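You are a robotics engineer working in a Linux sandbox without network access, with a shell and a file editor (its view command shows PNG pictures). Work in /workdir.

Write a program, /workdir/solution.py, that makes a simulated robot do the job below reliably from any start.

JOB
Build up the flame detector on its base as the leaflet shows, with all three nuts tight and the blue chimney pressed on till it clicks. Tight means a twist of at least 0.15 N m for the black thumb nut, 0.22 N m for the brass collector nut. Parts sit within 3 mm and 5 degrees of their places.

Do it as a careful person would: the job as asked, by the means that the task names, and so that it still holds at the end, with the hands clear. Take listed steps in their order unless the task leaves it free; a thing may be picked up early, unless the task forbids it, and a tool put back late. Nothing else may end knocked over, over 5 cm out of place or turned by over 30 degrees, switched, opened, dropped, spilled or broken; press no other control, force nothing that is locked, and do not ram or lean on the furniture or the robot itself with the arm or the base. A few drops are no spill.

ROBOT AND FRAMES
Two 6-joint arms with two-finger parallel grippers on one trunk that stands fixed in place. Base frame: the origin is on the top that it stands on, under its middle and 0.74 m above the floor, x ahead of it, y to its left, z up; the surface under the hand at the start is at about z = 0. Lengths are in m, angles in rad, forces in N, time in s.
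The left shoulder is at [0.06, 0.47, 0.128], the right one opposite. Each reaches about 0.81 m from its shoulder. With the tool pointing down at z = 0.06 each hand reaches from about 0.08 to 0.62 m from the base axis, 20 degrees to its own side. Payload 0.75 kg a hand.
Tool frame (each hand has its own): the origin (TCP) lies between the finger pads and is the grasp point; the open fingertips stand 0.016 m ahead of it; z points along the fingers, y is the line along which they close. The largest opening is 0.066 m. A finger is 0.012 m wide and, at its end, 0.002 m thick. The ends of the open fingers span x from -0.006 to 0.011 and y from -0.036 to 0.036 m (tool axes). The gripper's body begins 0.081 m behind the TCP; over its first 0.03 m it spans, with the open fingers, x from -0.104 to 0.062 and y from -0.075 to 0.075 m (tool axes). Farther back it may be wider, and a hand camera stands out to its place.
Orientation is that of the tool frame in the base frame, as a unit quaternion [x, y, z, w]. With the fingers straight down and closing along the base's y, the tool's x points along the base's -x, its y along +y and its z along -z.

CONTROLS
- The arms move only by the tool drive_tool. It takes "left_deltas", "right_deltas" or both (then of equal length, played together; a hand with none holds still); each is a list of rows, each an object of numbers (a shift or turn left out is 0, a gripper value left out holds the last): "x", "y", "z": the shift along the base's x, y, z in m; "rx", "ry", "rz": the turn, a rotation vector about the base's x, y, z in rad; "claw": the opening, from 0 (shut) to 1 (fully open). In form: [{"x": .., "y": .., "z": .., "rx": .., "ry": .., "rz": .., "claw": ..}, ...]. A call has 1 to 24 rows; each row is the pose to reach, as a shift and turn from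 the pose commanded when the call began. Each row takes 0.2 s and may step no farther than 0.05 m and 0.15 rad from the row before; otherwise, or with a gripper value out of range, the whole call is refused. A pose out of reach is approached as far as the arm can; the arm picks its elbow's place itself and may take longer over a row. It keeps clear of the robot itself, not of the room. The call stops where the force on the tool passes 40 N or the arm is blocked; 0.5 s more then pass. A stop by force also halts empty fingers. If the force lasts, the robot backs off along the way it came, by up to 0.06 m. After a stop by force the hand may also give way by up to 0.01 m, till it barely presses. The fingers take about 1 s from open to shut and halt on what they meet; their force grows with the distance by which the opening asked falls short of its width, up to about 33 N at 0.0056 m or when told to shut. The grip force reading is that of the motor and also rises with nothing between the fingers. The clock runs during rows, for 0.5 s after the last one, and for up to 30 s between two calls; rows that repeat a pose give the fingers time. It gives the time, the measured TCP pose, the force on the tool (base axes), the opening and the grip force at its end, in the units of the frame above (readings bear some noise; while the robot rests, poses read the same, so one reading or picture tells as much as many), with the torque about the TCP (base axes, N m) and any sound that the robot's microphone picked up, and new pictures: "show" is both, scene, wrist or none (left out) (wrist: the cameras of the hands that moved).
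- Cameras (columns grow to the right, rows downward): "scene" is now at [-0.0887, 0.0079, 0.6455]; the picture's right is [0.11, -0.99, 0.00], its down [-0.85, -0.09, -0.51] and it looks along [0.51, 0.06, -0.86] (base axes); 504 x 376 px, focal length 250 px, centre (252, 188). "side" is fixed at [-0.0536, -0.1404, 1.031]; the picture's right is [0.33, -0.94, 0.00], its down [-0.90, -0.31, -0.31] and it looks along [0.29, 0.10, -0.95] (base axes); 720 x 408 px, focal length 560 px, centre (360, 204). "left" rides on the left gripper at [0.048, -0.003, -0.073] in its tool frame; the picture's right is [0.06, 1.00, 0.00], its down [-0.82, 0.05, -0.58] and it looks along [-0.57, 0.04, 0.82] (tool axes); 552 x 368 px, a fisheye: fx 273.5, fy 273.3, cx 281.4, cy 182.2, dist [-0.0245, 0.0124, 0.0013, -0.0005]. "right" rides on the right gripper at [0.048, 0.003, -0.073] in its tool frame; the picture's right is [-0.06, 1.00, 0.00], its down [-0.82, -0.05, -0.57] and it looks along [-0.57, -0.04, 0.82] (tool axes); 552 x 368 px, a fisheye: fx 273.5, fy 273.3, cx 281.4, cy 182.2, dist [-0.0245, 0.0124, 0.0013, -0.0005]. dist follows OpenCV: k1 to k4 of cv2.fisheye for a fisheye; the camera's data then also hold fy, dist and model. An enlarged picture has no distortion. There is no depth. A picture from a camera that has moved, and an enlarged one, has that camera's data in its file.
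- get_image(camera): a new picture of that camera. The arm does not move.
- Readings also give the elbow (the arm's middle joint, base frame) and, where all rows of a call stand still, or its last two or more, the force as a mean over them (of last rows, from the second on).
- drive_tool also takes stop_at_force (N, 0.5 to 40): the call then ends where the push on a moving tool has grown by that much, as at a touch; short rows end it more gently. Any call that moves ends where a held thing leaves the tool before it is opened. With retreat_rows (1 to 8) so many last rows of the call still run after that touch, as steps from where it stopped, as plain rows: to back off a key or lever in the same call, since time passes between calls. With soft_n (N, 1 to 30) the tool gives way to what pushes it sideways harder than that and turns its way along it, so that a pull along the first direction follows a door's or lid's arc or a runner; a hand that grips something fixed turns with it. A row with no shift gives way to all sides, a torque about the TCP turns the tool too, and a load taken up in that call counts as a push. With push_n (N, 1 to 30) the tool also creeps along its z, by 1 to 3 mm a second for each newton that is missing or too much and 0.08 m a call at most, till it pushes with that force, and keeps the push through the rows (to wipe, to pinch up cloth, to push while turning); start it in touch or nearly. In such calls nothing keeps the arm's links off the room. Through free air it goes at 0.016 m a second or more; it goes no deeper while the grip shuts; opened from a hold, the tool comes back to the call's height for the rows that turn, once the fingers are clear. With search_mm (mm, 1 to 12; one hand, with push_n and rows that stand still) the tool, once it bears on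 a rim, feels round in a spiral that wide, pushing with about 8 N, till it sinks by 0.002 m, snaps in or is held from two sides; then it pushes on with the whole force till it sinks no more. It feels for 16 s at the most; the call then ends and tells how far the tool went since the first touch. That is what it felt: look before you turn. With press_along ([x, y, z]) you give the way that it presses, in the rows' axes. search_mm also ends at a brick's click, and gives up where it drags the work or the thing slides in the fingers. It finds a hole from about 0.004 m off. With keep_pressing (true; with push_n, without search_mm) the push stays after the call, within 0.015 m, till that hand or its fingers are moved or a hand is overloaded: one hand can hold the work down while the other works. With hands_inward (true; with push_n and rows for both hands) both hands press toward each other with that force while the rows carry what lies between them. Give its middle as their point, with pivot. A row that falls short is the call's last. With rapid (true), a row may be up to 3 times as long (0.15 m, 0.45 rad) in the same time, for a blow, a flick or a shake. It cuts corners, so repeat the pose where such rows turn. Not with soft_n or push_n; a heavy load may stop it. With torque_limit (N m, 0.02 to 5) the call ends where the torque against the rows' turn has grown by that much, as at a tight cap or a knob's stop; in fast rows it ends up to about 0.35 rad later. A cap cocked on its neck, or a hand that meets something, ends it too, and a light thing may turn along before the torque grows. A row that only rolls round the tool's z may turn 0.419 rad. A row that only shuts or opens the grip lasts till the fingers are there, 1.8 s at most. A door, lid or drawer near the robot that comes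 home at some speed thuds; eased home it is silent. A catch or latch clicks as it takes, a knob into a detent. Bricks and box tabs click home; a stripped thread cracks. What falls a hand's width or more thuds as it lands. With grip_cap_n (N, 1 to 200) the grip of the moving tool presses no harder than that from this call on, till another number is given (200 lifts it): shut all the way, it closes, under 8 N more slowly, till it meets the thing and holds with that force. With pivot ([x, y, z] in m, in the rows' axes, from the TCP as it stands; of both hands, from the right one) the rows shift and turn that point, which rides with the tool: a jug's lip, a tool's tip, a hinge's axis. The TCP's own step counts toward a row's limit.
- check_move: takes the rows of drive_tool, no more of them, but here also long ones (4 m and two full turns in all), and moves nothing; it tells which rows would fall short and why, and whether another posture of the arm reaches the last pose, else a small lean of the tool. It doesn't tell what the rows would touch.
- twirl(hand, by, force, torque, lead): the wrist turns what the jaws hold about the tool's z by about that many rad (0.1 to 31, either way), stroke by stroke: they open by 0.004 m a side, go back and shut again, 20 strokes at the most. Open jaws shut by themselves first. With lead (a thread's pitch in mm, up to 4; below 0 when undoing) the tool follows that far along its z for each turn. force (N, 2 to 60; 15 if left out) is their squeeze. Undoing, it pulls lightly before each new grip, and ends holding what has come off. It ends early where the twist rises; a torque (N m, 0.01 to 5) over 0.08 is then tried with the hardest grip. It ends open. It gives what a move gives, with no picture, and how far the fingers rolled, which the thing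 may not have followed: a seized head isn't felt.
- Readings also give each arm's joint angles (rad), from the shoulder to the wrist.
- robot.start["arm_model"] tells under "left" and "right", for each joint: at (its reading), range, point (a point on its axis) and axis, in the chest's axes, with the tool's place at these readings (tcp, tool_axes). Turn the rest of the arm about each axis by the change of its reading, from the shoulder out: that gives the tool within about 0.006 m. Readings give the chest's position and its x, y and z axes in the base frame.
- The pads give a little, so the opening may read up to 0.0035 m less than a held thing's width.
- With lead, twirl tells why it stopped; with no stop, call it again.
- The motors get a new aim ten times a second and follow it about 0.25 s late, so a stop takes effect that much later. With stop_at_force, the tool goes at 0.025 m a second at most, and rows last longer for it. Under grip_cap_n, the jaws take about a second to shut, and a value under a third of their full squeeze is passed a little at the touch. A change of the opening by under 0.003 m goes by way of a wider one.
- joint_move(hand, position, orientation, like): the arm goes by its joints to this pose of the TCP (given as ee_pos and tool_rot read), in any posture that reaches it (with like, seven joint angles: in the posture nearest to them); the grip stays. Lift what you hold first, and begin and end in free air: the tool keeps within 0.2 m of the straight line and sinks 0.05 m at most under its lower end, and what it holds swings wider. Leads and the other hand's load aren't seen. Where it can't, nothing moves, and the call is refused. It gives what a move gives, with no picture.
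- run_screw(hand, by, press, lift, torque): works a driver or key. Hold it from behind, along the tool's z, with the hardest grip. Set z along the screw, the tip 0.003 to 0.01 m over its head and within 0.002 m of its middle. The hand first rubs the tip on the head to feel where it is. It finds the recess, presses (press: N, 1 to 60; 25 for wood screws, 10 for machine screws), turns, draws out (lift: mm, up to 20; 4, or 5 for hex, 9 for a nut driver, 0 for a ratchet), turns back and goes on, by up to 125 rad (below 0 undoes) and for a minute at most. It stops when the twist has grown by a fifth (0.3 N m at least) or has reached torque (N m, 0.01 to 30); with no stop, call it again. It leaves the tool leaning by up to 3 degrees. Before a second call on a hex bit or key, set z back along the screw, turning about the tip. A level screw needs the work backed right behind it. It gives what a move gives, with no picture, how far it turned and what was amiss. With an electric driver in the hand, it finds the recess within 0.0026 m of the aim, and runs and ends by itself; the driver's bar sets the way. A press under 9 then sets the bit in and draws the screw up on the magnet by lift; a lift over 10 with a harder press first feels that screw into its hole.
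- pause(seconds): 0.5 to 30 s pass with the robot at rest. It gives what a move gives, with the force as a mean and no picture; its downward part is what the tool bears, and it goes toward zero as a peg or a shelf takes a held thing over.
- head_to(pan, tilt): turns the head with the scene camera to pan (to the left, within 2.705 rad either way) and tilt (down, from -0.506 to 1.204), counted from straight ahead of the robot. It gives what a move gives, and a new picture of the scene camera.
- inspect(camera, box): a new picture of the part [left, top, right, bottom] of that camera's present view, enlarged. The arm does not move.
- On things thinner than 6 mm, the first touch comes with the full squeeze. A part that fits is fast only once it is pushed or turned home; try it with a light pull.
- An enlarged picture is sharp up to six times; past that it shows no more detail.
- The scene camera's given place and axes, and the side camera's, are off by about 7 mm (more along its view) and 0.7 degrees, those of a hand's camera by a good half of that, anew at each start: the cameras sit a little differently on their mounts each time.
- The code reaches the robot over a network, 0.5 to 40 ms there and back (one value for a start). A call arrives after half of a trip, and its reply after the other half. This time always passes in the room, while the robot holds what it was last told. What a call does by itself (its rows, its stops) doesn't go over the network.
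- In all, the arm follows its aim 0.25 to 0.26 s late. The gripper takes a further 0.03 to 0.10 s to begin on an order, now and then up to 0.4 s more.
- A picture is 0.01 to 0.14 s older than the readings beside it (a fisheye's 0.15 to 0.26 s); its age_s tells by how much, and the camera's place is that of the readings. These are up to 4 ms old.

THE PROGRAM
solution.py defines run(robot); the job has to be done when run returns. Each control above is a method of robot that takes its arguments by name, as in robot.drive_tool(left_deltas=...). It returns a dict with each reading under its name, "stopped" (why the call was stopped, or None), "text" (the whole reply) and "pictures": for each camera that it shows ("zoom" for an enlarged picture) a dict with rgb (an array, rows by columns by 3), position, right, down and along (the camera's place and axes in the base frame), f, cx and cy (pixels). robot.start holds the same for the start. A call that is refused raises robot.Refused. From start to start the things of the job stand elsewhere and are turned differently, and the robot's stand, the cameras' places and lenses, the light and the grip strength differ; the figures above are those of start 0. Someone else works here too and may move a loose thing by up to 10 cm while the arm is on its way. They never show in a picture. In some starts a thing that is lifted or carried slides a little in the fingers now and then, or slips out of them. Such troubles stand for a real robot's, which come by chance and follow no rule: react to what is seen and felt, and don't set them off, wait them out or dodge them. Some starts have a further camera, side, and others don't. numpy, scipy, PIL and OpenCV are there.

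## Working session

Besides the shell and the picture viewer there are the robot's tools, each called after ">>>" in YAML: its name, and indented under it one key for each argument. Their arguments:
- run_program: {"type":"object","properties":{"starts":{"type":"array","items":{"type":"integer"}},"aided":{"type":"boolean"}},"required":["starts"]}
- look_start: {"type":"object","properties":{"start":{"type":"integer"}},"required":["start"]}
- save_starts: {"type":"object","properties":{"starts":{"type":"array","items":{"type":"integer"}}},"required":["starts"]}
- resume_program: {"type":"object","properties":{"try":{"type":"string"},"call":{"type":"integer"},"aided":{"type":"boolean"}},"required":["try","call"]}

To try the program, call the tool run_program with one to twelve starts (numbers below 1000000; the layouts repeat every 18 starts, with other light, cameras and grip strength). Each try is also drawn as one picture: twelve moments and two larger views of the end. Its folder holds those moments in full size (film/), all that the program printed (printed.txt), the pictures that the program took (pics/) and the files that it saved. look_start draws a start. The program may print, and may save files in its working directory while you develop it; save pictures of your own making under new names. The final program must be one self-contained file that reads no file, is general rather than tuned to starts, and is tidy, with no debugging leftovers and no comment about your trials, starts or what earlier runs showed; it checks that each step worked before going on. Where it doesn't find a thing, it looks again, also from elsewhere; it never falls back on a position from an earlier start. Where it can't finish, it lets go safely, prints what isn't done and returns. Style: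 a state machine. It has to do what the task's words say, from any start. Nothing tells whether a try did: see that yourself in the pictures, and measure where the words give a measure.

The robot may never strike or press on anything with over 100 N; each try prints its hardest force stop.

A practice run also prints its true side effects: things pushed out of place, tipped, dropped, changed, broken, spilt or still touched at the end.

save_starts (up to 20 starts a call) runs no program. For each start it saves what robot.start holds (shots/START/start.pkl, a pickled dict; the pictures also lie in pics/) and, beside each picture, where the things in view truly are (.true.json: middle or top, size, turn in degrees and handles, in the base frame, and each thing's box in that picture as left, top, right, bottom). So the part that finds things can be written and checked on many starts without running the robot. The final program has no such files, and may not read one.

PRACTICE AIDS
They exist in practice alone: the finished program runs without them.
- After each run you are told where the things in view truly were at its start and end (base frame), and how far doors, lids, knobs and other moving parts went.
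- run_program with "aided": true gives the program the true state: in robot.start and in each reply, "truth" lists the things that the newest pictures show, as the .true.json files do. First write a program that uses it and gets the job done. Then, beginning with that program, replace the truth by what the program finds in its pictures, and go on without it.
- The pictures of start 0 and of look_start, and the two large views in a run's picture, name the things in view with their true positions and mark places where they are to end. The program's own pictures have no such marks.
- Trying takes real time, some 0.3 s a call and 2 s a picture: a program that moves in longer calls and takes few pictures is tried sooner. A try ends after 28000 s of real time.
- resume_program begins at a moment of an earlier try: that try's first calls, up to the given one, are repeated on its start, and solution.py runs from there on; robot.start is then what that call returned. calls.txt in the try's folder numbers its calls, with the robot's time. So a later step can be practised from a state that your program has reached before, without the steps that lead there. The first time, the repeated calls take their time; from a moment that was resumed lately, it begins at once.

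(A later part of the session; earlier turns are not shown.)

```bash
cd /workdir && sed -n 200,600p src/g_job.py
```

```text
        arm.clicked = False
        for _ in range(3):
            before = self.seated(arm.tool @ self.held)[2, 3]
            stopped = arm.push(-self.base[:3, 2] * (before - step.let_go + 1.5 * MM), GUIDING_FORCE)["stopped"]
            after = self.seated(arm.tool @ self.held)[2, 3]
            if not stopped or after < step.let_go + 1.5 * MM or before - after < 1.5 * MM:
                break
        self.observe_held()
        T = self.seated(arm.tool @ self.held)
        depth, aside = step.entry - T[2, 3], self.aside(T)
        if not (depth > 2.5 * MM and aside < 2.2 * MM or depth > 0 and aside < 1.1 * MM):
            self.lift()
            return self.hover
        if step.clicks:
            return self.press
        self.let_go(arm.tool @ self.held)
        return self.check

    def set_down(self):
        """Puts the held part on a free place of the table, to take it up afresh."""
        arm, thing = self.arm, self.thing
        goal = self.planner.resting(arm, self.step, thing, self.held, self.planner.spots(thing), {})[1]
        self.lay(self.planner.parting(arm, thing, self.held) if goal is None else goal)
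        return self.again(self.choose)

    def check(self):
        """Sees how the part sits on the assembly."""
        step, kind, world = self.step, self.step.kind, self.world
        place, found = apply(world.base @ step.seat, kind.middle), None
        self.employ(self.arm, place, watched=True)
        if length((self.arm.tool[:3, 3] - place)[:2]) < 0.04:
            found = self.observe_placed()
        if found is None:
            self.go_and_look([self.arm], place, 0.07, 0.8, watched=True)
            found = self.observe_placed()
        if found is None:
            print(f"The {kind.name} is not in its place.")
            self.fast = False
            return self.again(self.survey)
        T, to_fasten = self.seated(found), step.twist or step.clicks
        high, tilt, centred = T[2, 3] - step.seat[2, 3], angle(T[:3, 2], Z), self.aside(T) < 2.5 * MM
        if centred and high < 1.8 * MM and tilt < 3.8 * DEG and (self.fast or not to_fasten):
            world.fitted.append(Thing(kind, self.in_place(T)))
            print(f"Step {len(world.fitted)} is done: the {kind.name} is in its place.")
            self.fast = False
            return self.choose if len(world.fitted) < len(STEPS) else self.finish
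        self.thing, self.fast = Thing(kind, found, caught=True), False
        if to_fasten and centred and tilt < 10 * DEG and T[2, 3] < step.entry:
            return self.again(self.screw if step.twist else self.press)
        print(f"The {kind.name} does not sit right.")
        world.loose.append(self.thing)
        return self.again(self.pick)

    def screw(self):
        """Turns a nut down stroke by stroke, with a grip that slips once the nut bears, and then tightens it."""
        step, kind = self.step, self.step.kind
        lowest, height, span = self.straddle()
        arm, wide, soft = self.arm, kind.width + 7 * MM, SLIPPING_TWIST / (PAD_FRICTION * kind.width)
        pieces, lead, rolled = int(np.ceil(span / 1.25)), PITCH * span / (2 * np.pi), span
        idle = np.mean([arm.roll([(wide, span / 2)]) for _ in range(2)])
        for _ in range(int((step.let_go - step.seat[2, 3] + 3 * PITCH) / lead)):
            height = max(lowest, height - lead)
            above = arm.tool[2, 3] - height
            sink = 0.4 * np.clip(above - np.clip(above, -1.5 * MM, 1.5 * MM), -3 * MM, 3 * MM)
            strokes, rolled = [(wide, -rolled), (0, span / pieces - rolled)], 0.0
            for _ in range(pieces):
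                bears = arm.roll(strokes, soft, sink) - idle > 0.45 * step.twist
                strokes, sink, rolled = [(0, span / pieces)], 0.0, rolled + span / pieces
                if arm.opening < kind.width - 4 * MM:
                    raise Setback(f"the {kind.name} is no longer between the fingers")
                if bears:
                    arm.roll([(wide, -rolled), (0, -rolled)])
                    rolled = self.tighten(min(span, 1.2), idle)
                    break
            if self.fast:
                break
        self.let_go(self.thing.T)
        return self.check

    def press(self):
        """Presses the part down until it clicks, or with twice the force that a click takes."""
        if self.held is None:
            self.straddle()
            self.arm.grip(0)
            self.arm.clicked = False
        else:
            self.thing.T = self.arm.tool @ self.held
        arm = self.arm
        for _ in range(8):
            if arm.clicked or arm.force[2] > CLICK_FORCE:
                break
            arm.push(-5 * MM * Z, CLICK_FORCE)
        self.fast = arm.clicked or arm.force[2] > CLICK_FORCE
        arm.drive([np.r_[0.3 * MM * max(0.0, arm.force[2]) * Z, 0, 0, 0]] * 2)
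        self.let_go(self.thing.T)
        return self.check

    def recover(self):
        """Gets the hand clear. Now and then it also makes sure that the part before is still in its place."""
        arm, world = self.arm, self.world
        if self.held is not None and self.holding():
            self.lift()
            return self.survey
        self.held = None
        arm.grip(arm.opening + 8 * MM)
        arm.rise(0.04)
        if world.fitted and self.setbacks[len(world.fitted)] % 5 == 0:
            world.fitted.pop()
            self.fast = True
            return self.check
        near_seat = self.calibrated and length((world.base @ self.step.seat - arm.tool)[:2, 3]) < 0.03
        return self.check if near_seat else self.survey

    def finish(self):
        self.park()
        print("The flame detector is built up.")

    def give_up(self):
        print("Not done:", ", ".join(step.kind.name for step in STEPS[len(self.world.fitted):]))
        if self.held is not None and self.holding():
            self.lift()
            self.lay(self.planner.parting(self.arm, self.thing, self.held))
        else:
            self.held = None
            self.arm.grip(self.arm.opening + 8 * MM)
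            self.arm.rise(0.05)
        self.park()

    # ----- Moving

    def go(self, arm, goal, opening=None):
        """Takes a hand over to the goal; a hand that holds a part keeps its grip."""
        laden = arm is self.arm and self.held is not None
        load = apply(self.held, self.thing.kind.points) if laden else np.zeros((0, 3))
        near = length(gap(arm.tool, goal)[:2]) < 0.015 and length(gap(arm.tool, goal)[3:]) < 0.2
        via = () if near else self.planner.route(arm, goal, opening or arm.opening, load)
        arm.approach(goal, via, opening=None if laden else opening)

    def go_and_look(self, arms, point, distance, turn, lean=0.0, opening=FULL_OPENING, watched=False):
        found = self.planner.viewpoint(arms, point, distance, turn, lean)[1]
        if found is None:
            raise Setback("no hand can get a view of that place")
        self.employ(found[0], point, watched)
        self.go(*found, opening)

    def withdraw(self, arm, goal):
        if length(gap(arm.tool, goal)[:3]) > 0.03:
            self.go(arm, goal, FULL_OPENING)

    def parking(self, arm):
        return pose([0.25, np.sign(arm.shoulder[1]) * 0.45, 0.22], DOWN)

    def park(self):
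        for arm in self.arms:
            self.withdraw(arm, self.parking(arm))

    def employ(self, arm, point, watched):
        """Makes this the working arm. The other watches the assembly from its own side, or keeps out of the way."""
        if arm is not self.arm:
            self.arm, self.other, self.link = arm, self.arm, -self.link
        base, there = self.world.base[:3, 3], self.other.tool[:3, 3]
        towards = self.other.outward(base)
        post = pose([*(base - 0.28 * level(towards))[:2], 0.16], about_z(towards) @ about_y(-0.4) @ DOWN)
        if watched:
            self.withdraw(self.other, post)
        elif length((there - point)[:2]) < 0.27 or length((there - base)[:2]) < 0.25:
            self.withdraw(self.other, post if length((post[:3, 3] - point)[:2]) > 0.27 else self.parking(self.other))

    def holding(self):
        return self.arm.squeeze > 4 and abs(self.arm.opening + 1.5 * MM - self.thing.kind.width) < 3.5 * MM

    def lift(self):
        """Lifts the held part off the table, or clear of the assembly."""
        points = apply(self.arm.tool @ self.held, self.thing.kind.points)
        at_assembly = BASE.distance(apply(inv(self.world.base), points * [1, 1, 0] + 0.01 * Z)).min() < 0
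        clear = self.step.clear + BASE_FEET + 12 * MM - points[:, 2].min()
        self.arm.rise(max(0.01, clear) if at_assembly else 0.025)

    def lay(self, goal):
        """Lowers the held part onto the table with the tool at this pose, and lets it go."""
        arm, thing = self.arm, self.thing
        self.employ(arm, goal[:3, 3], watched=False)
        self.go(arm, shifted(goal, 15 * MM * Z))
        for _ in range(2):
            if arm.tool[2, 3] > goal[2, 3] + 2 * MM:
                arm.push(-Z * (arm.tool[2, 3] - goal[2, 3] + 4 * MM), 5)
        thing.T, thing.caught = arm.tool @ self.held, False
        self.world.loose.append(thing)
        self.let_go(thing.T)

    def let_go(self, T):
        """Opens the fingers and lifts them clear of the part at this pose."""
        arm, kind = self.arm, self.thing.kind
        self.held = None
        arm.grip(kind.width + 8 * MM)
        grasp = Grasp(arm, Thing(kind, T), inv(arm.tool) @ T, arm.opening)
        arm.rise(grasp.rise + 14 * MM, grasp.up)
        arm.approach(shifted(arm.tool, 10 * MM * Z), opening=FULL_OPENING)

    def straddle(self):
        """Brings open fingers down round the part that has been set on the assembly, from straight above.
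        Gives the hand's heights for the part on its seat and as it is now, and the angle through which it can roll."""
        step, kind = self.step, self.step.kind
        arm, T, span = self.planner.turning(step)
        rise = self.thing.points[:, 2].max() - apply(self.world.base @ T, FINGERTIP * Z)[2] + 4 * MM
        self.employ(arm, self.world.base[:3, 3], watched=True)
        self.go(arm, shifted(self.world.base @ T, (rise + 10 * MM) * Z), kind.width + 9 * MM)
        found = self.observe_placed()
        if found is None:
            raise Setback(f"the {kind.name} is no longer on the assembly")
        self.thing.T = found
        offset = apply(self.seated(found), kind.waist) - apply(step.seat, kind.waist)
        lowest = self.base @ shifted(T, offset * [1, 1, 0])
        arm.pin_command()
        arm.settle(shifted(lowest, rise * Z), 0.6 * MM, 6)
        height = lowest[2, 3] + max(0.0, offset[2] - 2 * MM)
        if arm.push(-Z * (arm.tool[2, 3] - height - 2 * MM), 8)["stopped"] or arm.tool[2, 3] > height + 6 * MM:
            raise Setback(f"the fingers do not get down round the {kind.name}")
        return lowest[2, 3], height, span

    def tighten(self, span, idle):
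        """Turns on by small steps with the hardest grip until the twist is well over what is asked, or is over it time
        and again while the pads slip. Gives up on a nut that turns freely after all. Gives the angle rolled."""
        asked, rolled, twists = self.step.twist, 0.0, [0.0]
        while rolled < span - 0.1 and not self.fast and (len(twists) < 5 or max(twists[-3:]) > 0.4 * asked):
            turn = np.clip((1.6 * asked - twists[-1]) / 2.5, 0.03, 0.1)
            twists.append(self.arm.roll([(0, turn)]) - idle)
            rolled += turn
            self.fast = twists[-1] > 1.5 * asked or len(twists) > 10 and sorted(twists)[-4] > 1.2 * asked
        return rolled

    # ----- Seeing

    def solve_offsets(self, sightings, rough):
        """Fits the joints' offsets of both arms, and the base's place, to the hands' sightings of the base."""
        def base_at(values):
            return pose(rough[:3, 3] + [*values[12:14], 0], about_z(values[14]) @ rough[:3, :3])

        def errors(values):
            offsets = dict(zip(self.arms, values[:12].reshape(2, 6)))
            misses = [gap(arm.forward(q + offsets[arm]), base_at(values) @ tool) / np.repeat([2 * MM, 0.6 * DEG], 3)
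                      for arm, q, tool in sightings]
            return np.concatenate([*misses, values / np.repeat([3 * DEG, 9 * MM, 1.2 * DEG], [12, 2, 1])])
        values = least_squares(errors, np.zeros(15), loss="soft_l1", f_scale=2).x
        self.arms[0].offsets, self.arms[1].offsets = values[:12].reshape(2, 6)
        self.world.base = base_at(values)

    def examine(self, rough):
        """The working hand's camera finds the loose part in work near where it is thought to be."""
        arm, thing, kind = self.arm, self.thing, self.thing.kind
        screens = [arm.hand(), (self.world.assembly(), self.world.base)]
        if rough:
            around = thing.points if kind.keyed else thing.middle + grid(*[[-0.5, 0.5]] * 3) * kind.radius
            view, belief = arm.look(around, 16 * MM), Belief(6 * MM, 10 * DEG, point=kind.middle)
            found = locate(view, kind.body, kind.spins(thing.T) + kind.ways_to_lie(thing.middle, 12), 16 * MM, belief,
                           screens, 1, 10, lambda T: T if thing.caught else self.world.rested(kind, T, view.eye))
            for _ in range(2):
                guesses = [U for T in kind.rocked(found.T) for U in nearer_and_farther(view, T)]
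                found = best([found, locate(view, kind.body, guesses, 8 * MM, belief, screens, 1, 6)])
        else:
            view = arm.look(thing.points, 6 * MM)
            found = locate(view, kind.body, kind.spins(thing.T), 6 * MM,
                           Belief(2 * MM, [2 * DEG, 2 * DEG, 4 * DEG], point=kind.middle), screens, 2, 4)
        seen = shows(view, kind, found, arm.hand())
        if seen:
            thing.T = kind.upright(found.T)
        return seen

    def find_held(self, view, T):
        """The held part in the working hand's view; it may have slid or swung between the pads."""
        arm, kind = self.arm, self.thing.kind
        belief = self.held_belief()
        found = locate(view, kind.body, [T], 4 * MM, belief, [arm.hand()])
        if found.support < 0.45:
            waist = pose(apply(T, kind.waist), arm.tool[:3, :3])
            swung = [waist @ pose(R=about_y(a)) @ inv(waist) @ T for a in np.arange(-40, 41, 10) * DEG]
            guesses = [U for T in swung for U in nearer_and_farther(view, T, (0.96, 1, 1.04))]
            farther = locate(view, kind.body, guesses, 8 * MM, belief, [arm.hand()], 1, 8)
            found = farther if farther.support > found.support + 0.08 else found
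        return found

    def held_belief(self):
        return Belief(np.array([2, 0.6, 2]) * MM, np.array([1.5, 3, 2]) * DEG, self.arm.tool[:3, :3],
                      self.thing.kind.waist)

    def take_views(self, focus):
        """Each hand's pictures of the whole assembly and of the focus points, in the working arm's frame."""
        shots = [np.vstack([apply(self.world.base, BASE_CORNERS), focus])] + [focus] * (not self.step.kind.keyed)
        own = [self.arm.look(points, 6 * MM) for points in shots]
        watching = [self.other.look(points - self.link, 9 * MM) for points in shots]
        return own, [view.placed(shifted(view.T, self.link)) for view in watching]

    def find_assembly(self, view, screens, guesses, turns):
        """The assembly near one of these poses; failing that, farther off and turned by these angles (degrees)."""
        body = self.world.assembly()
        found = best([fit([view], body, T, ABOUT_THERE, screens) for T in guesses]
                     + [locate(view, body, guesses, 8 * MM, ABOUT_THERE, screens, 1)])
        if found.support < 0.45:
            guesses = [guesses[0] @ pose(R=about_z(turn * DEG)) for turn in turns]
            found = best([found, locate(view, body, guesses, 0.025, ABOUT_THERE, screens, 2)])
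        return found

    def align(self, own, watching, poses):
        """Finds the assembly, behind the step's part at these poses, in both hands' views. Gives the watching views
        with their camera moved so that the two agree."""
        screens = [self.arm.hand()] + [(self.step.kind.body, T) for T in poses]
        known, any_turn = self.world.base, range(-15, 16, 3)
        watched = self.find_assembly(watching[0], screens, [known], any_turn)
        if watched.support < SEEN:
            watching, mine = [], self.find_assembly(own[0], screens, [known], any_turn)
        else:
            guesses = [T for T in (watched.T, known) if length(gap(T, watched.T)[3:]) < 3.5 * DEG]
            mine = self.find_assembly(own[0], screens, guesses, (0, -2, 2))
        if mine.support < SEEN or watching and length(gap(mine.T, watched.T)[3:]) > 6 * DEG:
            raise Setback("the hand's camera does not find the assembly")
        self.base = mine.T
        if watching:
            self.link = np.clip(self.link + gap(watched.T, mine.T)[:3], -12 * MM, 12 * MM)
        return [view.placed(mine.T @ inv(watched.T) @ view.T) for view in watching]

    def refine(self, own, watching, T, belief, shifts=(np.zeros(3),)):
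        """Fits the assembly and the step's part in all views at once, starting with the base shifted in these ways."""
        bodies, fits = (self.world.assembly(), self.step.kind.body), []
        for number, shift in enumerate(shifts):
            base, moved = shifted(self.base, shift), [view.placed(shifted(view.T, shift)) for view in watching]
            found = fit_pair(own, moved, bodies, [base, T, base], [ABOUT_THERE, belief, ABOUT_THERE], [self.arm.hand()],
                             (10, 6, 4, 3, 2, 2))
            fits.append((found[2].support + 0.02 * (number == 0), found))
        base, part, _ = max(fits, key=lambda pair: pair[0])[1]
        self.base, self.world.base = base.T, levelled(base.T, BASE_FEET)
        return part

    def observe_held(self):
        """Both cameras see the held part over the assembly. A wide part hides much of it from the hand's own camera,
        so the watching camera also has a say in where the base is."""
        arm, step, kind = self.arm, self.step, self.step.kind
        if not self.holding():
            raise Setback("the part slipped out of the fingers")
        T, belief = arm.tool @ self.held, self.held_belief()
        own, watching = self.take_views(np.vstack([apply(T, kind.points), self.target(step.entry - 4 * MM)[:3, 3]]))
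        found = self.find_held(own[-1], T)
        T = found.T if found.support > SEEN else T
        watching = self.align(own, watching, [T])
        screens = [arm.hand(), (self.world.assembly(), self.base)]
        if not kind.keyed:
            ray = unit(T[:3, 3] - own[0].eye)
            T = best(fit(own[-1:] + watching[-1:], kind.body, shifted(T, ray * along), belief, screens, (6, 4, 3, 2), T)
                     for along in np.array([0, -1.5, 1.5, -3, 3]) * MM).T
        shifts = [(T - seen)[:3, 3] for view in watching[-1:] for _, seen in slide(view, kind.body, T, 12 * MM, screens)]
        shifts = [np.zeros(3)] + [shift for shift in shifts if length(shift) > MM]
        found = self.refine(own, watching, T, belief, shifts)
        if found.support < LIKELY:
            raise Setback(f"the {kind.name} is not to be seen in the fingers")
        self.held = inv(arm.tool) @ found.T

    def observe_placed(self):
        """Both cameras look for the step's part at its seat or above it. Gives its pose, if it is there."""
        step, kind = self.step, self.step.kind
        ends = [self.world.base @ step.raised(z) for z in (step.seat[2, 3], min(step.entry, step.let_go + 6 * MM))]
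        own, watching = self.take_views(np.vstack([apply(T, kind.points) for T in ends]))
        watching = self.align(own, watching, ends)
        close, screens = own[-1:] + watching[-1:], [self.arm.hand(), (self.world.assembly(), self.base)]
        belief = Belief(np.array([1.5, 1.5, 2]) * MM, np.array([3, 3, 5]) * DEG, point=kind.middle)
        guesses = [self.target(z) for z in np.arange(step.seat[2, 3], step.entry + 2 * MM, 3 * MM)]
        guesses = guesses if kind.keyed else [U for T in guesses for U in kind.spins(T)]
        hits = [(score + sum(more for view in watching[-1:] for more, _ in slide(view, kind.body, U, MM, screens)), U, T)
                for T in guesses for score, U in slide(own[-1], kind.body, T, 2.5 * MM, screens)]
        hits.sort(key=lambda hit: -hit[0])
        found = best([Fit(guesses[0])] + [fit(close, kind.body, start, belief, screens, (16, 10, 6, 4, 3, 2), T)
                                          for _, U, T in hits[:3] for start in (U, T)])
        if found.support > LIKELY:
            found = self.refine(own, watching, found.T, belief)
        return found.T if shows(own[-1], kind, found, self.arm.hand()) and found.support > 1.2 * SEEN else None

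    def target(self, z):
        """The pose of the step's part at this height over its mate."""
        step = self.step
        aside = self.world.fitted[step.mate].T[:3, 3] * [1, 1, 0] if step.mate is not None else 0
        return self.base @ shifted(step.raised(z), aside)

    def seated(self, T):
        return inv(self.base) @ T

    def aside(self, T):
        """How far a part, posed on the base, is from the line down to its seat; a wide part, at its farther end."""
        ends = grid([0], [-0.048, 0.048] if self.step.kind.keyed else [0], [0])
        return np.linalg.norm((apply(T, ends) - apply(self.seated(self.target(0)), ends))[:, :2], axis=1).max()

    def in_place(self, T):
        """The likeliest pose on the base of a fitted part that was seen at this one: the fits leave it little play."""
        seat = self.seated(self.target(self.step.seat[2, 3]))
        shift, turn = np.clip(0.6 * (T - seat)[:3, 3] * [1, 1, 0], -0.5 * MM, 0.5 * MM), heading(T[:3, 0])
        return pose(seat[:3, 3] + shift * (not self.step.twist), about_z(0.6 * turn if self.step.kind.keyed else turn))


def run(robot):
    Job(robot).run()
```

```bash
cd /workdir && cat dev/hooks.py dev/record.py dev/ed.py dev/tr.sh dev/rl.sh dev/h.py dev/t_obs.py dev/t_exam.py
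```

```text
# ---- dev only: trace ----
import traceback as _tb, pickle as _pickle, time as _time
np.set_printoptions(precision=1,suppress=True,linewidth=250)
_trace=open('trace.txt','w'); _job=[None]; _last={}; _states=[]
def _n(): return len(_job[0].robot.log)-1
def _say(*a): print(_n(),*a,file=_trace,flush=True)
def _draw(view,items,screens=()):
    im=view.rgb[:,:,::-1].copy()
    for k,(body,T) in enumerate(items):
        _,px,n=outline(view,body,T,[*screens,*items[:k],*items[k+1:]],step=5)
        if len(px)==0: continue
        off,cl=nearest_edges(view,px,n,2)
        for p,o,c in zip(px,off,cl): cv2.circle(im,(int(p[0]*16),int(p[1]*16)),12,(0,255,0) if c>0.4 and abs(o)<1 else (0,0,255),-1,cv2.LINE_AA,4)
    return im
def _save(name,ims): cv2.imwrite('%04d_%s.jpg'%(_n(),name),np.hstack([cv2.resize(i,(440,440),interpolation=cv2.INTER_AREA) for i in ims]),[1,85])
def _true(j,name,near):
    for n,kw,r in j.robot.log[::-1]:
        T=[t for t in r.get('truth') or [] if t['name']==name]
        if T:
            t=min(T,key=lambda t:length(np.array(t['centre'])-near)); return np.array(t['centre']),t['yaw'],t['tilt']
        if n=='drive_tool': return None
def _tr(j,near=None):
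    t=_true(j,j.step.kind.name,j.arm.tool[:3,3] if near is None else near); b=_true(j,'detector base',0)
    if t is None or b is None: return ''
    B=pose([*b[0][:2],0.004],about_z((b[1]+90)*DEG))
    return 'TRUE %s yaw %d tilt %d base %s %d'%(apply(inv(B),t[0])/MM-j.step.kind.middle[2]/MM*Z,t[1]-b[1],t[2],b[0][:2]/MM,b[1])
def _wrap(cls,name,after,before=None):
    f=getattr(cls,name)
    def g(self,*a,**k):
        pre=None
        try: pre=before(self,*a,**k) if before else None
        except Exception: _say('HOOK',_tb.format_exc()[-300:])
        try: r=f(self,*a,**k)
        except (ValueError,IndexError,TypeError,AttributeError,KeyError): _say('EXC',name,_tb.format_exc()[-700:]); raise
        try: after(self,r,pre,*a,**k)
        except Exception: _say('HOOK',_tb.format_exc()[-300:])
        return r
    g.__name__=name; setattr(cls,name,g)
def _pp(T): return 'p %s tilt %.1f yaw %.1f'%(T[:3,3]/MM,angle(T[:3,2],Z)/DEG,heading(T[:3,0])/DEG)
def _t(j): return [r['t'] for n,k,r in j.robot.log if 't' in r][-1]
def _dump(j,what):
    th=lambda t:None if t is None else (t.kind.name,t.T.copy(),t.caught)
    _states.append(dict(i=_n(),what=what,side=j.arm.side,link=j.link,base=j.base,wbase=j.world.base,held=j.held,thing=th(j.thing),fitted=[th(t) for t in j.world.fitted],loose=[th(t) for t in j.world.loose],
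        boards=[(b is HOUSING_BOARD,T) for b,T in j.world.boards],backdrop=(j.world.backdrop.ys,j.world.backdrop.xs),corr=j.scene.correction,fast=j.fast,tries=j.tries,setbacks=list(j.setbacks),
        arms=[{k:v for k,v in a.__dict__.items() if k not in('robot','lens')} for a in j.arms]))
_wrap(Job,'__init__',lambda j,r,p,robot:_job.__setitem__(0,j))
for _s in('survey','calibrate','choose','search','pick','carry','hover','insert','set_down','check','screw','press','recover','finish','give_up'):
    _wrap(Job,_s,lambda *a:None,lambda j,_s=_s:(_say('==',_s.upper(),len(j.world.fitted),j.arm.side,'t',_t(j)),_dump(j,_s)))
_wrap(Job,'solve_offsets',lambda j,r,p,s,b:len(s) in(4,8) and _say('offsets',j.arms[0].offsets/DEG,j.arms[1].offsets/DEG,'base',j.world.base[:2,3]/MM,round(heading(j.world.base[:3,0])/DEG,1)))
_locate=locate
def locate(view,body,guesses,radius,belief,screens=(),*a,**k):
    f=_locate(view,body,guesses,radius,belief,screens,*a,**k); _last['loc']=(view,body,f,screens); return f
_fit_pair=fit_pair
def fit_pair(own,watching,bodies,poses,*a):
    r=_fit_pair(own,watching,bodies,poses,*a)
    if 'pair' not in _last or r[2].support>_last['pair'][3][2].support+0.02: _last['pair']=(own,[v.placed(r[2].T@inv(poses[2])@v.T) for v in watching],bodies,r)
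    return r
def _parts(sc,r,p,view,kinds,screens=(),caught=False):
    w=sc.world; j=_job[0]; im=view.rgb[:,:,::-1].copy(); s=''
    for b,T in w.robot+w.fixtures()+[(t.kind.body,t.T) for t in w.loose]:
        for q in outline(view,b,T,step=3)[1]: cv2.circle(im,(int(q[0]),int(q[1])),1,(0,255,0),-1)
    cv2.imwrite('%04d_scene.jpg'%_n(),im,[1,80])
    for t in w.loose:
        if t.kind in kinds:
            tt=_true(j,t.kind.name,t.middle); s+=' %s %s %.0f'%(t.kind.name.split()[-1][:4],((t.middle-(tt[0] if tt else 0))/MM).round().astype(int),angle(t.T[:3,2],Z)/DEG)+('/%d'%tt[2] if tt else '?')
    _say('parts',s,'MISSING' if any(w.missing(k) for k in kinds) else '',[k.name for k in kinds if w.missing(k)])
_wrap(Scene,'find_parts',_parts)
def _examined(j,r,T,rough):
    v,b,f,sc=_last['loc']; _save('exam',[_draw(v,[(b,f.T)],sc)]); m=apply(f.T,j.thing.kind.middle); t=_true(j,j.thing.kind.name,m)
    _say('exam',j.thing.kind.name,r,'%.2f'%f.support,'mid',m/MM,'tilt %.0f'%(angle(f.T[:3,2],Z)/DEG),'moved',(m-apply(T,j.thing.kind.middle))/MM,*(('err',(m-t[0])/MM,'tilt',t[2]) if t else ()))
_wrap(Job,'examine',_examined,lambda j,rough:(_dump(j,'examine%d'%rough),j.thing.T)[1])
def _planned(p,r,t0,step,thing):
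    g=r[1]
    _say('plan %.1f'%r[0],*((g.arm.side,'lean %.0f'%(angle(g.held[:3,2],-Z)/DEG),'tool',g.tool(thing.T)[:3,2].round(2).tolist(),'open %.0f'%(g.opening/MM)) if g else ()),'cpu %.1f'%(_time.process_time()-t0))
_wrap(Planner,'plan',_planned,lambda *a:_time.process_time())
def _held(j): return 'held %s axis %s'%(apply(j.held,j.thing.kind.waist)/MM,j.held[:2,2]/DEG)
def _carried(j,r,h):
    v,b,f,sc=_last['loc']; _save('held',[_draw(v,[(b,j.arm.tool@j.held)],sc)]); _say('in hand %.2f'%f.support,_held(j),'change',gap(h,j.held)[:3]/MM,gap(h,j.held)[3:]/DEG,'w %.1f'%(j.arm.opening/MM))
_wrap(Job,'carry',_carried,lambda j:j.held)
def _viewed(j,r,p,f): _last.update(views=r,sup=[]); _last.pop('pair',None)
_wrap(Job,'take_views',_viewed)
_wrap(Job,'find_assembly',lambda j,r,p,*a:_last['sup'].append(round(float(r.support),2)))
def _shot(j,name):
    if 'pair' in _last:
        own,watching,bodies,r=_last['pair']; _last['sup'].append(tuple(round(float(f.support),2) for f in r[:2]))
        _save(name,[_draw(v,[(bodies[0],r[0].T),(bodies[1],r[1].T)],[j.arm.hand()]) for v in own+watching])
    else: _save(name,[v.rgb[:,:,::-1] for v in sum(_last['views'],[])])
_wrap(Job,'refine',lambda j,r,p,*a:_shot(j,'obs' if j.held is not None else 'placed'))
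def _observed(j,r,h):
    T=j.arm.tool@j.held; _say('obs',_last['sup'],_pp(j.seated(T)),'change',gap(h,j.held)[:3]/MM,gap(h,j.held)[3:]/DEG,_tr(j))
_wrap(Job,'observe_held',_observed,lambda j:(_dump(j,'observe_held'),j.held)[1])
def _placed(j,r,p):
    if 'pair' not in _last: _shot(j,'placed')
    _say('placed',_last['sup'],'NONE' if r is None else _pp(j.seated(r)),_tr(j,j.target(j.step.seat[2,3])[:3,3]))
_wrap(Job,'observe_placed',_placed,lambda j:_dump(j,'observe_placed'))
def _settled(a,r,n,goal,within,tries,straight=0,point=np.zeros(3)):
    _say('  settle calls',_n()-n,'miss',(apply(goal,point)-apply(a.tool,point))/MM,gap(a.tool,goal)[3:]/DEG)
_wrap(Arm,'settle',_settled,lambda *a,**k:_n())
def _extra(r): return [l[:90] for l in r['text'].split('\n') if l.strip() and not l.startswith(('left_','right_','chest','head','t:','left joints','right joints','stops so'))]
_wrap(Arm,'push',lambda a,r,T,shift,force:_say('  push',shift/MM,'went',gap(T,a.tool)[:3]/MM,'F',a.force,'w %.1f'%(a.opening/MM),_extra(r),_tr(_job[0])),lambda a,*x:a.tool)
_wrap(Arm,'rise',lambda a,r,T,h,way=Z:_say('  rise %.0f'%(h/MM),'went',gap(T,a.tool)[:3]/MM,'w %.1f'%(a.opening/MM),_extra(a.robot.log[-1][2])),lambda a,*x:a.tool)
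def _rolled(a,r,p,strokes,force=200,sink=0):
    j=_job[0]; _say('  roll',[(round(o/MM),round(float(t),2)) for o,t in strokes],'M %.2f'%r,'w %.1f'%(a.opening/MM),'tcp',j.seated(a.tool)[:3,3]/MM,'F',a.force,'g %.0f'%a.squeeze,_extra(a.robot.log[-1][2]),_tr(j))
_wrap(Arm,'roll',_rolled)
_wrap(Job,'tighten',lambda j,r,p,span,idle:_say('  tighten rolled %.2f'%r,'fast',j.fast,'idle %.2f'%idle))
_print=print
def print(*a,**k):
    if 'file' not in k and _job[0] is not None: _print(_n(),'##',*a,file=_trace,flush=True)
    if 'file' in k or 'is done' not in str(a[0]): _print(*a,**k)


# ---- dev only: log all calls ----
import pickle as _pickle, time as _time
_LIMIT=3000
class _Late(Exception): pass
class _Recorder:
    def __init__(s,robot):
        s.t0=_time.time(); s._r=robot; s.start=robot.start; s.Refused=robot.Refused; s.log=[]; s._rec('start',{},robot.start)
    def _rec(s,name,kw,r):
        d={k:v for k,v in r.items() if k!='pictures'}
        d['pictures']={c:{a:b for a,b in p.items() if a!='rgb'} for c,p in r.get('pictures',{}).items()}
        s.log.append((name,kw,d))
    def __getattr__(s,name):
        def call(**kw):
            try: r=getattr(s._r,name)(**kw)
            except s.Refused as e:
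                s.log.append((name,kw,{'refused':str(e),'pictures':{}})); print('  #%d REFUSED'%(len(s.log)-1),name,e); raise
            s._rec(name,kw,r)
            if _time.time()-s.t0>_LIMIT: raise _Late()
            if r.get('stopped') and 'stop_at_force' not in kw: _say('STOPPED',name,r['stopped'])
            return r
        return call
_run=run
def run(robot):
    rec=_Recorder(robot); t0=_time.time()
    try: _run(rec)
    except _Late: print('DEV TIME LIMIT')
    finally:
        _pickle.dump(rec.log,open('log.pkl','wb')); _pickle.dump(_states,open('states.pkl','wb')); print('calls',len(rec.log),'wall',round(_time.time()-t0),'cpu',round(_time.process_time()))
def sub(f,old,new,n=1):
    p='/workdir/src/'+f; s=open(p).read(); assert s.count(old)>=1,('missing',f,old[:60]); assert n!=1 or s.count(old)==1,('many',f,old[:60]); open(p,'w').write(s.replace(old,new))
def between(f,a,b,new):
    p='/workdir/src/'+f; s=open(p).read(); i=s.index(a); j=s.index(b,i); open(p,'w').write(s[:i]+new+s[j:])
#!/bin/bash
# tr.sh run from to [grep -v pattern]
awk -v a=$2 -v b=$3 '$1+0>=a && $1+0<=b' /workdir/runs/$1/trace.txt | sed 's/  */ /g; s/\[ /[/g; s/ \]/]/g; s/ base \[[^]]*\] -*[0-9]*//; s/stopped in row \([0-9]*\) ([a-z]* hand): the force on the tool changed[^]]*/stop\1/; s/ \[\]//; s/-0\.\([] ]\)/0\1/g; s/\.\([] ]\)/\1/g' | grep -Ev "${4:-^$}" | cut -c1-${W:-190}
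#!/bin/bash
# rl.sh run from to : compact screw trace with the base's true place
awk -v a=$2 -v b=$3 '$1+0>=a && $1+0<=b' /workdir/runs/$1/trace.txt | sed 's/  */ /g; s/\[ /[/g; s/ \]/]/g; s/ \[\]//; s/-0\.\([] ]\)/0\1/g; s/\.\([] ]\)/\1/g; s/roll \[([0-9]*, -[0-9.]*), (0, -*[0-9.]*)\]/S/; s/ tilt [0-9]* base/ B/; s/TRUE \[[^]]* \([0-9.]*\)\]/z\1/; s/ yaw / y/; s/ tcp//' | cut -c1-${W:-150}
"""harness: rebuilds a Job at a state dumped by the hooks"""
exec(open('/workdir/dev/lib.py').read())
sys.path.insert(0,'/workdir/dev')
from data import load
class Rp:
    class Refused(Exception): pass
    def __init__(s,run):
        s.run=run; s.LOG=pickle.load(open(f'/workdir/runs/{run}/log.pkl','rb')); s.FILES={(o['i'],o['kind']):o['file'] for o in load(run)}; s.i=0; s.start=s.reply(0)
        s.states=pickle.load(open(f'/workdir/runs/{run}/states.pkl','rb'))
    def reply(s,i):
        r=dict(s.LOG[i][2]); r['pictures']={c:dict(p,rgb=cv2.imread(s.FILES[i,c])[:,:,::-1].copy()) for c,p in r['pictures'].items()}; return r
    def inspect(s,camera,box):
        c=[]; i=s.i+1
        while i<len(s.LOG) and s.LOG[i][0]=='inspect':
            if s.LOG[i][1]['camera']==camera: c.append(i)
            i+=1
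        s.end=max(c); return s.reply(min(c,key=lambda i:np.abs(np.array(s.LOG[i][1]['box'])-box).sum()))
    def job(s,st):
        j=Job(s); s.i=st['i']; th=lambda t:None if t is None else Thing(KINDS[t[0]],t[1].copy(),t[2]); w=j.world
        for a,d in zip(j.arms,st['arms']): a.__dict__.update(d)
        if st['side']=='right': j.arm,j.other=j.other,j.arm
        j.link,j.base,w.base,j.held,j.fast,j.tries,j.calibrated=st['link'] if st['link'].ndim==1 else apply(st['link'],st['wbase'][:3,3])-st['wbase'][:3,3],st['base'],st['wbase'],st['held'],st['fast'],st['tries'],True
        w.fitted=[th(t) for t in st['fitted']]; w.loose=[th(t) for t in st['loose']]; j.thing=th(st['thing'])
        for t in w.loose:
            if j.thing and t.kind is j.thing.kind and np.allclose(t.T,j.thing.T): j.thing=t
        w.boards=[(HOUSING_BOARD if h else COLLECTOR_BOARD,T) for h,T in st['boards']]; w.backdrop=Backdrop(*st['backdrop']); j.scene.correction=st['corr']; return j
    def at(s,i,what):
        return min([st for st in s.states if st['what'].startswith(what) and st['i']<=i],key=lambda st:i-st['i'])
    def truth(s,name,near,i=None):
        for i in range(i or s.end,-1,-1):
            p=[t for t in s.LOG[i][2].get('truth') or [] if t['name']==name]
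            if p: t=min(p,key=lambda t:length(np.array(t['centre'])-near)); return np.array(t['centre']),t['yaw'],t['tilt']
def draw(view,items,screens=()):
    im=view.rgb[:,:,::-1].copy()
    for k,(body,T) in enumerate(items):
        _,px,n=outline(view,body,T,[*screens,*items[:k],*items[k+1:]],step=5)
        if len(px)==0: continue
        off,cl=nearest_edges(view,px,n,2)
        for p,o,c in zip(px,off,cl): cv2.circle(im,(int(p[0]*16),int(p[1]*16)),12,(0,255,0) if c>0.4 and abs(o)<1 else (0,0,255),-1,cv2.LINE_AA,4)
    return im
def sheet(ims,cols=4,size=360):
    ims=[cv2.resize(i,(size,size),interpolation=cv2.INTER_AREA) for i in ims]; ims+=[ims[0]*0]*(-len(ims)%cols)
    cv2.imwrite('/tmp/m.png',np.vstack([np.hstack(ims[i:i+cols]) for i in range(0,len(ims),cols)]))
"""t_obs.py run[:from:to] ... : replays observations"""
exec(open('/workdir/dev/h.py').read())
ims=[]; last={}
_fa=Job.find_assembly
def fa(s,*a): r=_fa(s,*a); last.setdefault('a',[]).append(r); return r
Job.find_assembly=fa
_fp=fit_pair
def fit_pair(own,watching,bodies,poses,*a):
    r=_fp(own,watching,bodies,poses,*a)
    if 'pair' not in last or r[2].support>last['pair'][3][2].support+0.02: last['pair']=(own,[v.placed(r[2].T@inv(poses[2])@v.T) for v in watching],bodies,r)
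    return r
for arg in sys.argv[1:]:
    run,*sel=arg.split(':'); R=Rp(run); a,b=(int(sel[0]),int(sel[-1])) if sel else (0,1e9); prev=None
    for st in R.states:
        if not st['what'].startswith('observe') or not a-4<=st['i']<b: continue
        j=R.job(st); k=j.step.kind; t0=time.process_time(); last.clear()
        if prev and prev[0]==st['side'] and 'CHAIN' in __import__('os').environ: j.link,j.world.base=prev[1:]
        try:
            if j.held is not None: j.observe_held(); T=j.arm.tool@j.held
            else: T=j.observe_placed()
        except Setback as e: print(run,R.end,'setback',e,[round(f.support,2) for f in last.get('a',[])]); continue
        prev=st['side'],j.link,j.world.base; w,m=last['a']
        print(run,R.end,st['what'][8:],k.name[-8:],'%.2f %.2f turn %.1f link'%(w.support,m.support,length(gap(w.T,m.T)[3:])/DEG),j.link/MM,end=' ')
        if 'pair' in last:
            own,watching,bodies,r=last['pair']; print('%.2f %.2f'%(r[0].support,r[1].support),end=' '); ims+=[draw(v,[(bodies[0],r[0].T),(bodies[1],r[1].T)],[j.arm.hand()]) for v in (own+watching)]
        if T is None: print('NONE'); continue
        t=R.truth(k.name,apply(T,k.middle)); bb=R.truth('detector base',0); S=j.seated(T); print(S[:3,3]/MM,'tilt %.1f'%(angle(S[:3,2],Z)/DEG),end=' ')
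        if t and bb: B=pose([*bb[0][:2],0.004],about_z((bb[1]+90)*DEG)); print('err',(apply(S,k.middle)-apply(inv(B),t[0]))/MM,t[2],end=' ')
        print('cpu %.1f'%(time.process_time()-t0))
sheet(ims[:12])
exec(open('/workdir/dev/h.py').read())
last={}; _shows=shows; ims=[]
def shows(view,kind,found,screens,*a): last.update(v=view,f=found,s=screens); return _shows(view,kind,found,screens,*a)
for arg in sys.argv[1:]:
    run,*sel=arg.split(':'); R=Rp(run)
    for st in R.states:
        if not st['what'].startswith('examine') or (sel and str(st['i']+1) not in sel) or (not sel and st['what']=='examine0'): continue
        j=R.job(st); k=j.thing.kind; t0=time.process_time(); ok=j.examine(st['what']=='examine1'); f=last['f']; m=apply(f.T,k.middle); t=R.truth(k.name,m)
        print(run,st['i']+1,k.name[-8:],ok,'%.2f'%f.support,'err',(m-t[0])/MM,'tilt %.0f/%d'%(angle(f.T[:3,2],Z)/DEG,t[2]),'hover %.1f'%(j.world.hovering(k,f.T)/MM),'cpu %.1f'%(time.process_time()-t0))
        ims.append(draw(last['v'],[(k.body,f.T)],last['s']))
sheet(ims[:12])
```

```bash
cd /workdir && sed -n 44,66p src/e_plan.py; ls runs | tail -20; python3 dev/t_obs.py 011_start12:80:100; dev/tr.sh 011_start12 60 110
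```

```text
    def fixtures(self):
        return self.boards + ([(self.assembly(), self.base)] if self.base is not None else [])

    def ground(self, point):
        """The height of what a part at this place would lie on."""
        column = grid([point[0]], [point[1]], np.arange(52.5, 0, -1) * MM)
        inside = np.zeros(len(column), bool)
        for body, T in self.fixtures():
            if length(T[:2, 3] - point[:2]) < 0.14:
                inside |= body.distance(apply(inv(T), column)) < 0
        return column[inside, 2].max(initial=-0.5 * MM) + 0.5 * MM

    def met(self, eye, ray, height):
        """The point on a line of sight that is this high over what lies beneath it."""
        point = eye + ray * (height - eye[2]) / ray[2]
        return point + ray * self.ground(point) / ray[2]

    def hovering(self, kind, T):
        """How far a part at this pose is above what lies beneath its lowest side."""
        points = apply(T, kind.points)
        lowest = points[:, 2].min()
        return lowest - self.ground(points[points[:, 2] < lowest + 2 * MM].mean(0))

006_start11
006_start3
006_start5
006_start9
007_start14
007_start9
008_start14
009_start0
009_start1
009_start21
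009_start3
010_start11
010_start3
011_start0
011_start1
011_start12
011_start13
011_start3
011_start5
012_start3
011_start12 80 held d gasket 0.63 0.90 turn 1.0 link [-4.7 -2.6 -3.6] 0.65 0.73 [ 0.7 -2.4 85.8] tilt 1.8 err [-0.4 -0.3  0.8] 1 cpu 0.7
011_start12 83 held d gasket 0.64 0.70 turn 0.6 link [-4.9 -4.  -3. ] 0.65 0.78 [ 1.   0.4 59.8] tilt 0.8 err [0.1 0.4 0.8] 1 cpu 0.9
011_start12 88 placed d gasket 0.63 0.69 turn 0.6 link [-5.5 -4.  -2.9] 0.58 0.43 [-1.6  0.4 43. ] tilt 1.2 err [ 0.4  0.4 -8. ] 27 cpu 1.2
011_start12 91 placed d gasket 0.63 0.68 turn 0.5 link [-5.2 -3.6 -2.6] 0.62 0.80 [-1.5  0.4 50.8] tilt 27.2 err [ 0.   0.4 -0.3] 27 cpu 1.2
011_start12 95 placed d gasket 0.63 0.65 turn 0.6 link [-5.9 -3.5 -3.3] 0.62 0.67 [-1.1  0.1 50.6] tilt 27.0 err [ 0.4  0.1 -0.5] 27 cpu 1.0
011_start12 98 placed d gasket 0.57 0.66 turn 0.8 link [-5.1 -3.  -2.8] 0.61 0.80 [-1.5  0.4 50.8] tilt 27.2 err [ 0.   0.4 -0.3] 27 cpu 1.0
61 obs [0.79, 0.53, (0.64, 0.44)] p [0 -0.3 29.3] tilt 0.6 yaw -0.5 change [0.3 -0.1 -0.3] [0.3 0.2 0.4] TRUE [0 0 28.6] yaw -60 tilt 1
63 rise 38 went [-1.2 1.8 34.4] w 18.0
64 == CHECK 0 left t 154.3
68 placed [0.84, 0.62, (0.67, 0.48)] p [-0.1 -0.1 28.4] tilt 0.5 yaw -0.2 TRUE [0 0 27.6] yaw -60 tilt 0
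68 ## Step 1 is done: the flame jet is in its place.
68 == CHOOSE 1 left t 154.3
68 plan 1.3 left lean 0 tool [0.02, 0.0, -1.0] open 61 cpu 0.2
70 exam red gasket True 0.91 mid [236.6 357.3 18.8] tilt 0 moved [-0.7 -2.6 -0.9] err [2.6 -0.7 -0.2] tilt 0
70 == PICK 1 left t 162.7
70 plan 1.2 left lean 0 tool [-0.0, -0.0, -1.0] open 61 cpu 0.2
72 exam red gasket True 0.88 mid [237.1 357.4 18.7] tilt 0 moved [0.5 0.2 -0.1] err [3.1 -0.6 -0.3] tilt 0
73 settle calls 1 miss [-0.4 -0.5 -0.3] [0 -0.1 0.1]
74 push [0 0 -6.6] went [0 0.1 -6.5] F [0 0 2.5] w 60.9 TRUE [-21 298 14] yaw 6 tilt 0
76 rise 25 went [-2 1.6 24.4] w 45.0
76 == CARRY 1 left t 176.1
77 in hand 0.82 held [2.1 0 14.4] axis [0 0] change [0.7 0 -0.8] [0 0.1 -0.2] w 45.0
77 == HOVER 1 left t 176.1
80 obs [0.9, 0.64, (0.65, 0.73)] p [0.7 -2.4 85.8] tilt 1.8 yaw -0.2 change [0.1 -0.1 0] [-0.3 -0.3 0] TRUE [1 -2 85] yaw 0 tilt 1
80 == INSERT 1 left t 181.4
81 settle calls 1 miss [-0.7 0.1 -0.1] [0 0 -0.3]
83 obs [0.69, 0.64, (0.65, 0.78)] p [1 0.4 59.8] tilt 0.8 yaw 0.4 change [0 0 -0.1] [0.3 0.4 0] TRUE [1 0 59] yaw 0 tilt 1
84 STOPPED drive_tool stopped in row 5 (left hand): the held thing left the tool; the commanded pose is now the measured one
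84 ## Step 2: the part slipped out of the fingers.
84 == RECOVER 1 left t 188.8
86 rise 40 went [-0.6 0.6 39.9] w 8.0
86 == CHECK 1 left t 192.1
88 placed [0.68, 0.6, (0.58, 0.44)] NONE TRUE [-2 0 51] yaw 0 tilt 27
91 placed [0.66, 0.59, (0.62, 0.8)] p [-1.5 0.4 50.8] tilt 27.1 yaw 0.1 TRUE [-2 0 51] yaw 0 tilt 27
91 ## The red gasket does not sit right.
91 == PICK 1 left t 199.3
91 plan inf cpu 0.7
91 ## Step 2: no hand can get at the red gasket.
91 == RECOVER 1 left t 199.3
93 rise 40 went [0.5 1.4 37.5] w 66.0
93 == CHECK 1 left t 205.3
95 placed [0.65, 0.55, (0.64, 0.8)] NONE TRUE [-2 0 51] yaw 0 tilt 27
98 placed [0.55, 0.54, (0.61, 0.8)] p [-1.5 0.4 50.8] tilt 27.2 yaw 0.1 TRUE [-2 0 51] yaw 0 tilt 27
98 ## The red gasket does not sit right.
98 == PICK 1 left t 209.4
98 plan inf cpu 0.6
98 ## Step 2: no hand can get at the red gasket.
98 == RECOVER 1 left t 209.4
100 rise 40 went [-0.9 2.1 38.5] w 66.0
100 == CHECK 0 left t 215.1
104 placed [0.57, 0.46, (0.5, 0.47)] p [-0.3 0.2 28.3] tilt 0.2 yaw 10.3 TRUE [0 0 27.6] yaw -49 tilt 0
104 ## Step 1 is done: the flame jet is in its place.
104 == CHOOSE 1 left t 215.1
104 plan inf cpu 0.8
104 plan inf cpu 0.7
106 exam red gasket True 0.71 mid [258 61.8 58.4] tilt 29 moved [-0.2 0.9 3.1] err [5 1.8 2.4] tilt 27
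106 == PICK 1 left t 224.2
106 plan inf cpu 0.6
106 ## Step 2: no hand can get at the red gasket.
106 == RECOVER 1 left t 224.2
108 rise 40 went [0.1 2.2 36.4] w 66.0
108 == CHECK 1 left t 229.1
110 placed [0.66, 0.6, (0.58, 0.46)] NONE TRUE [-2 0 51] yaw 0 tilt 27
```

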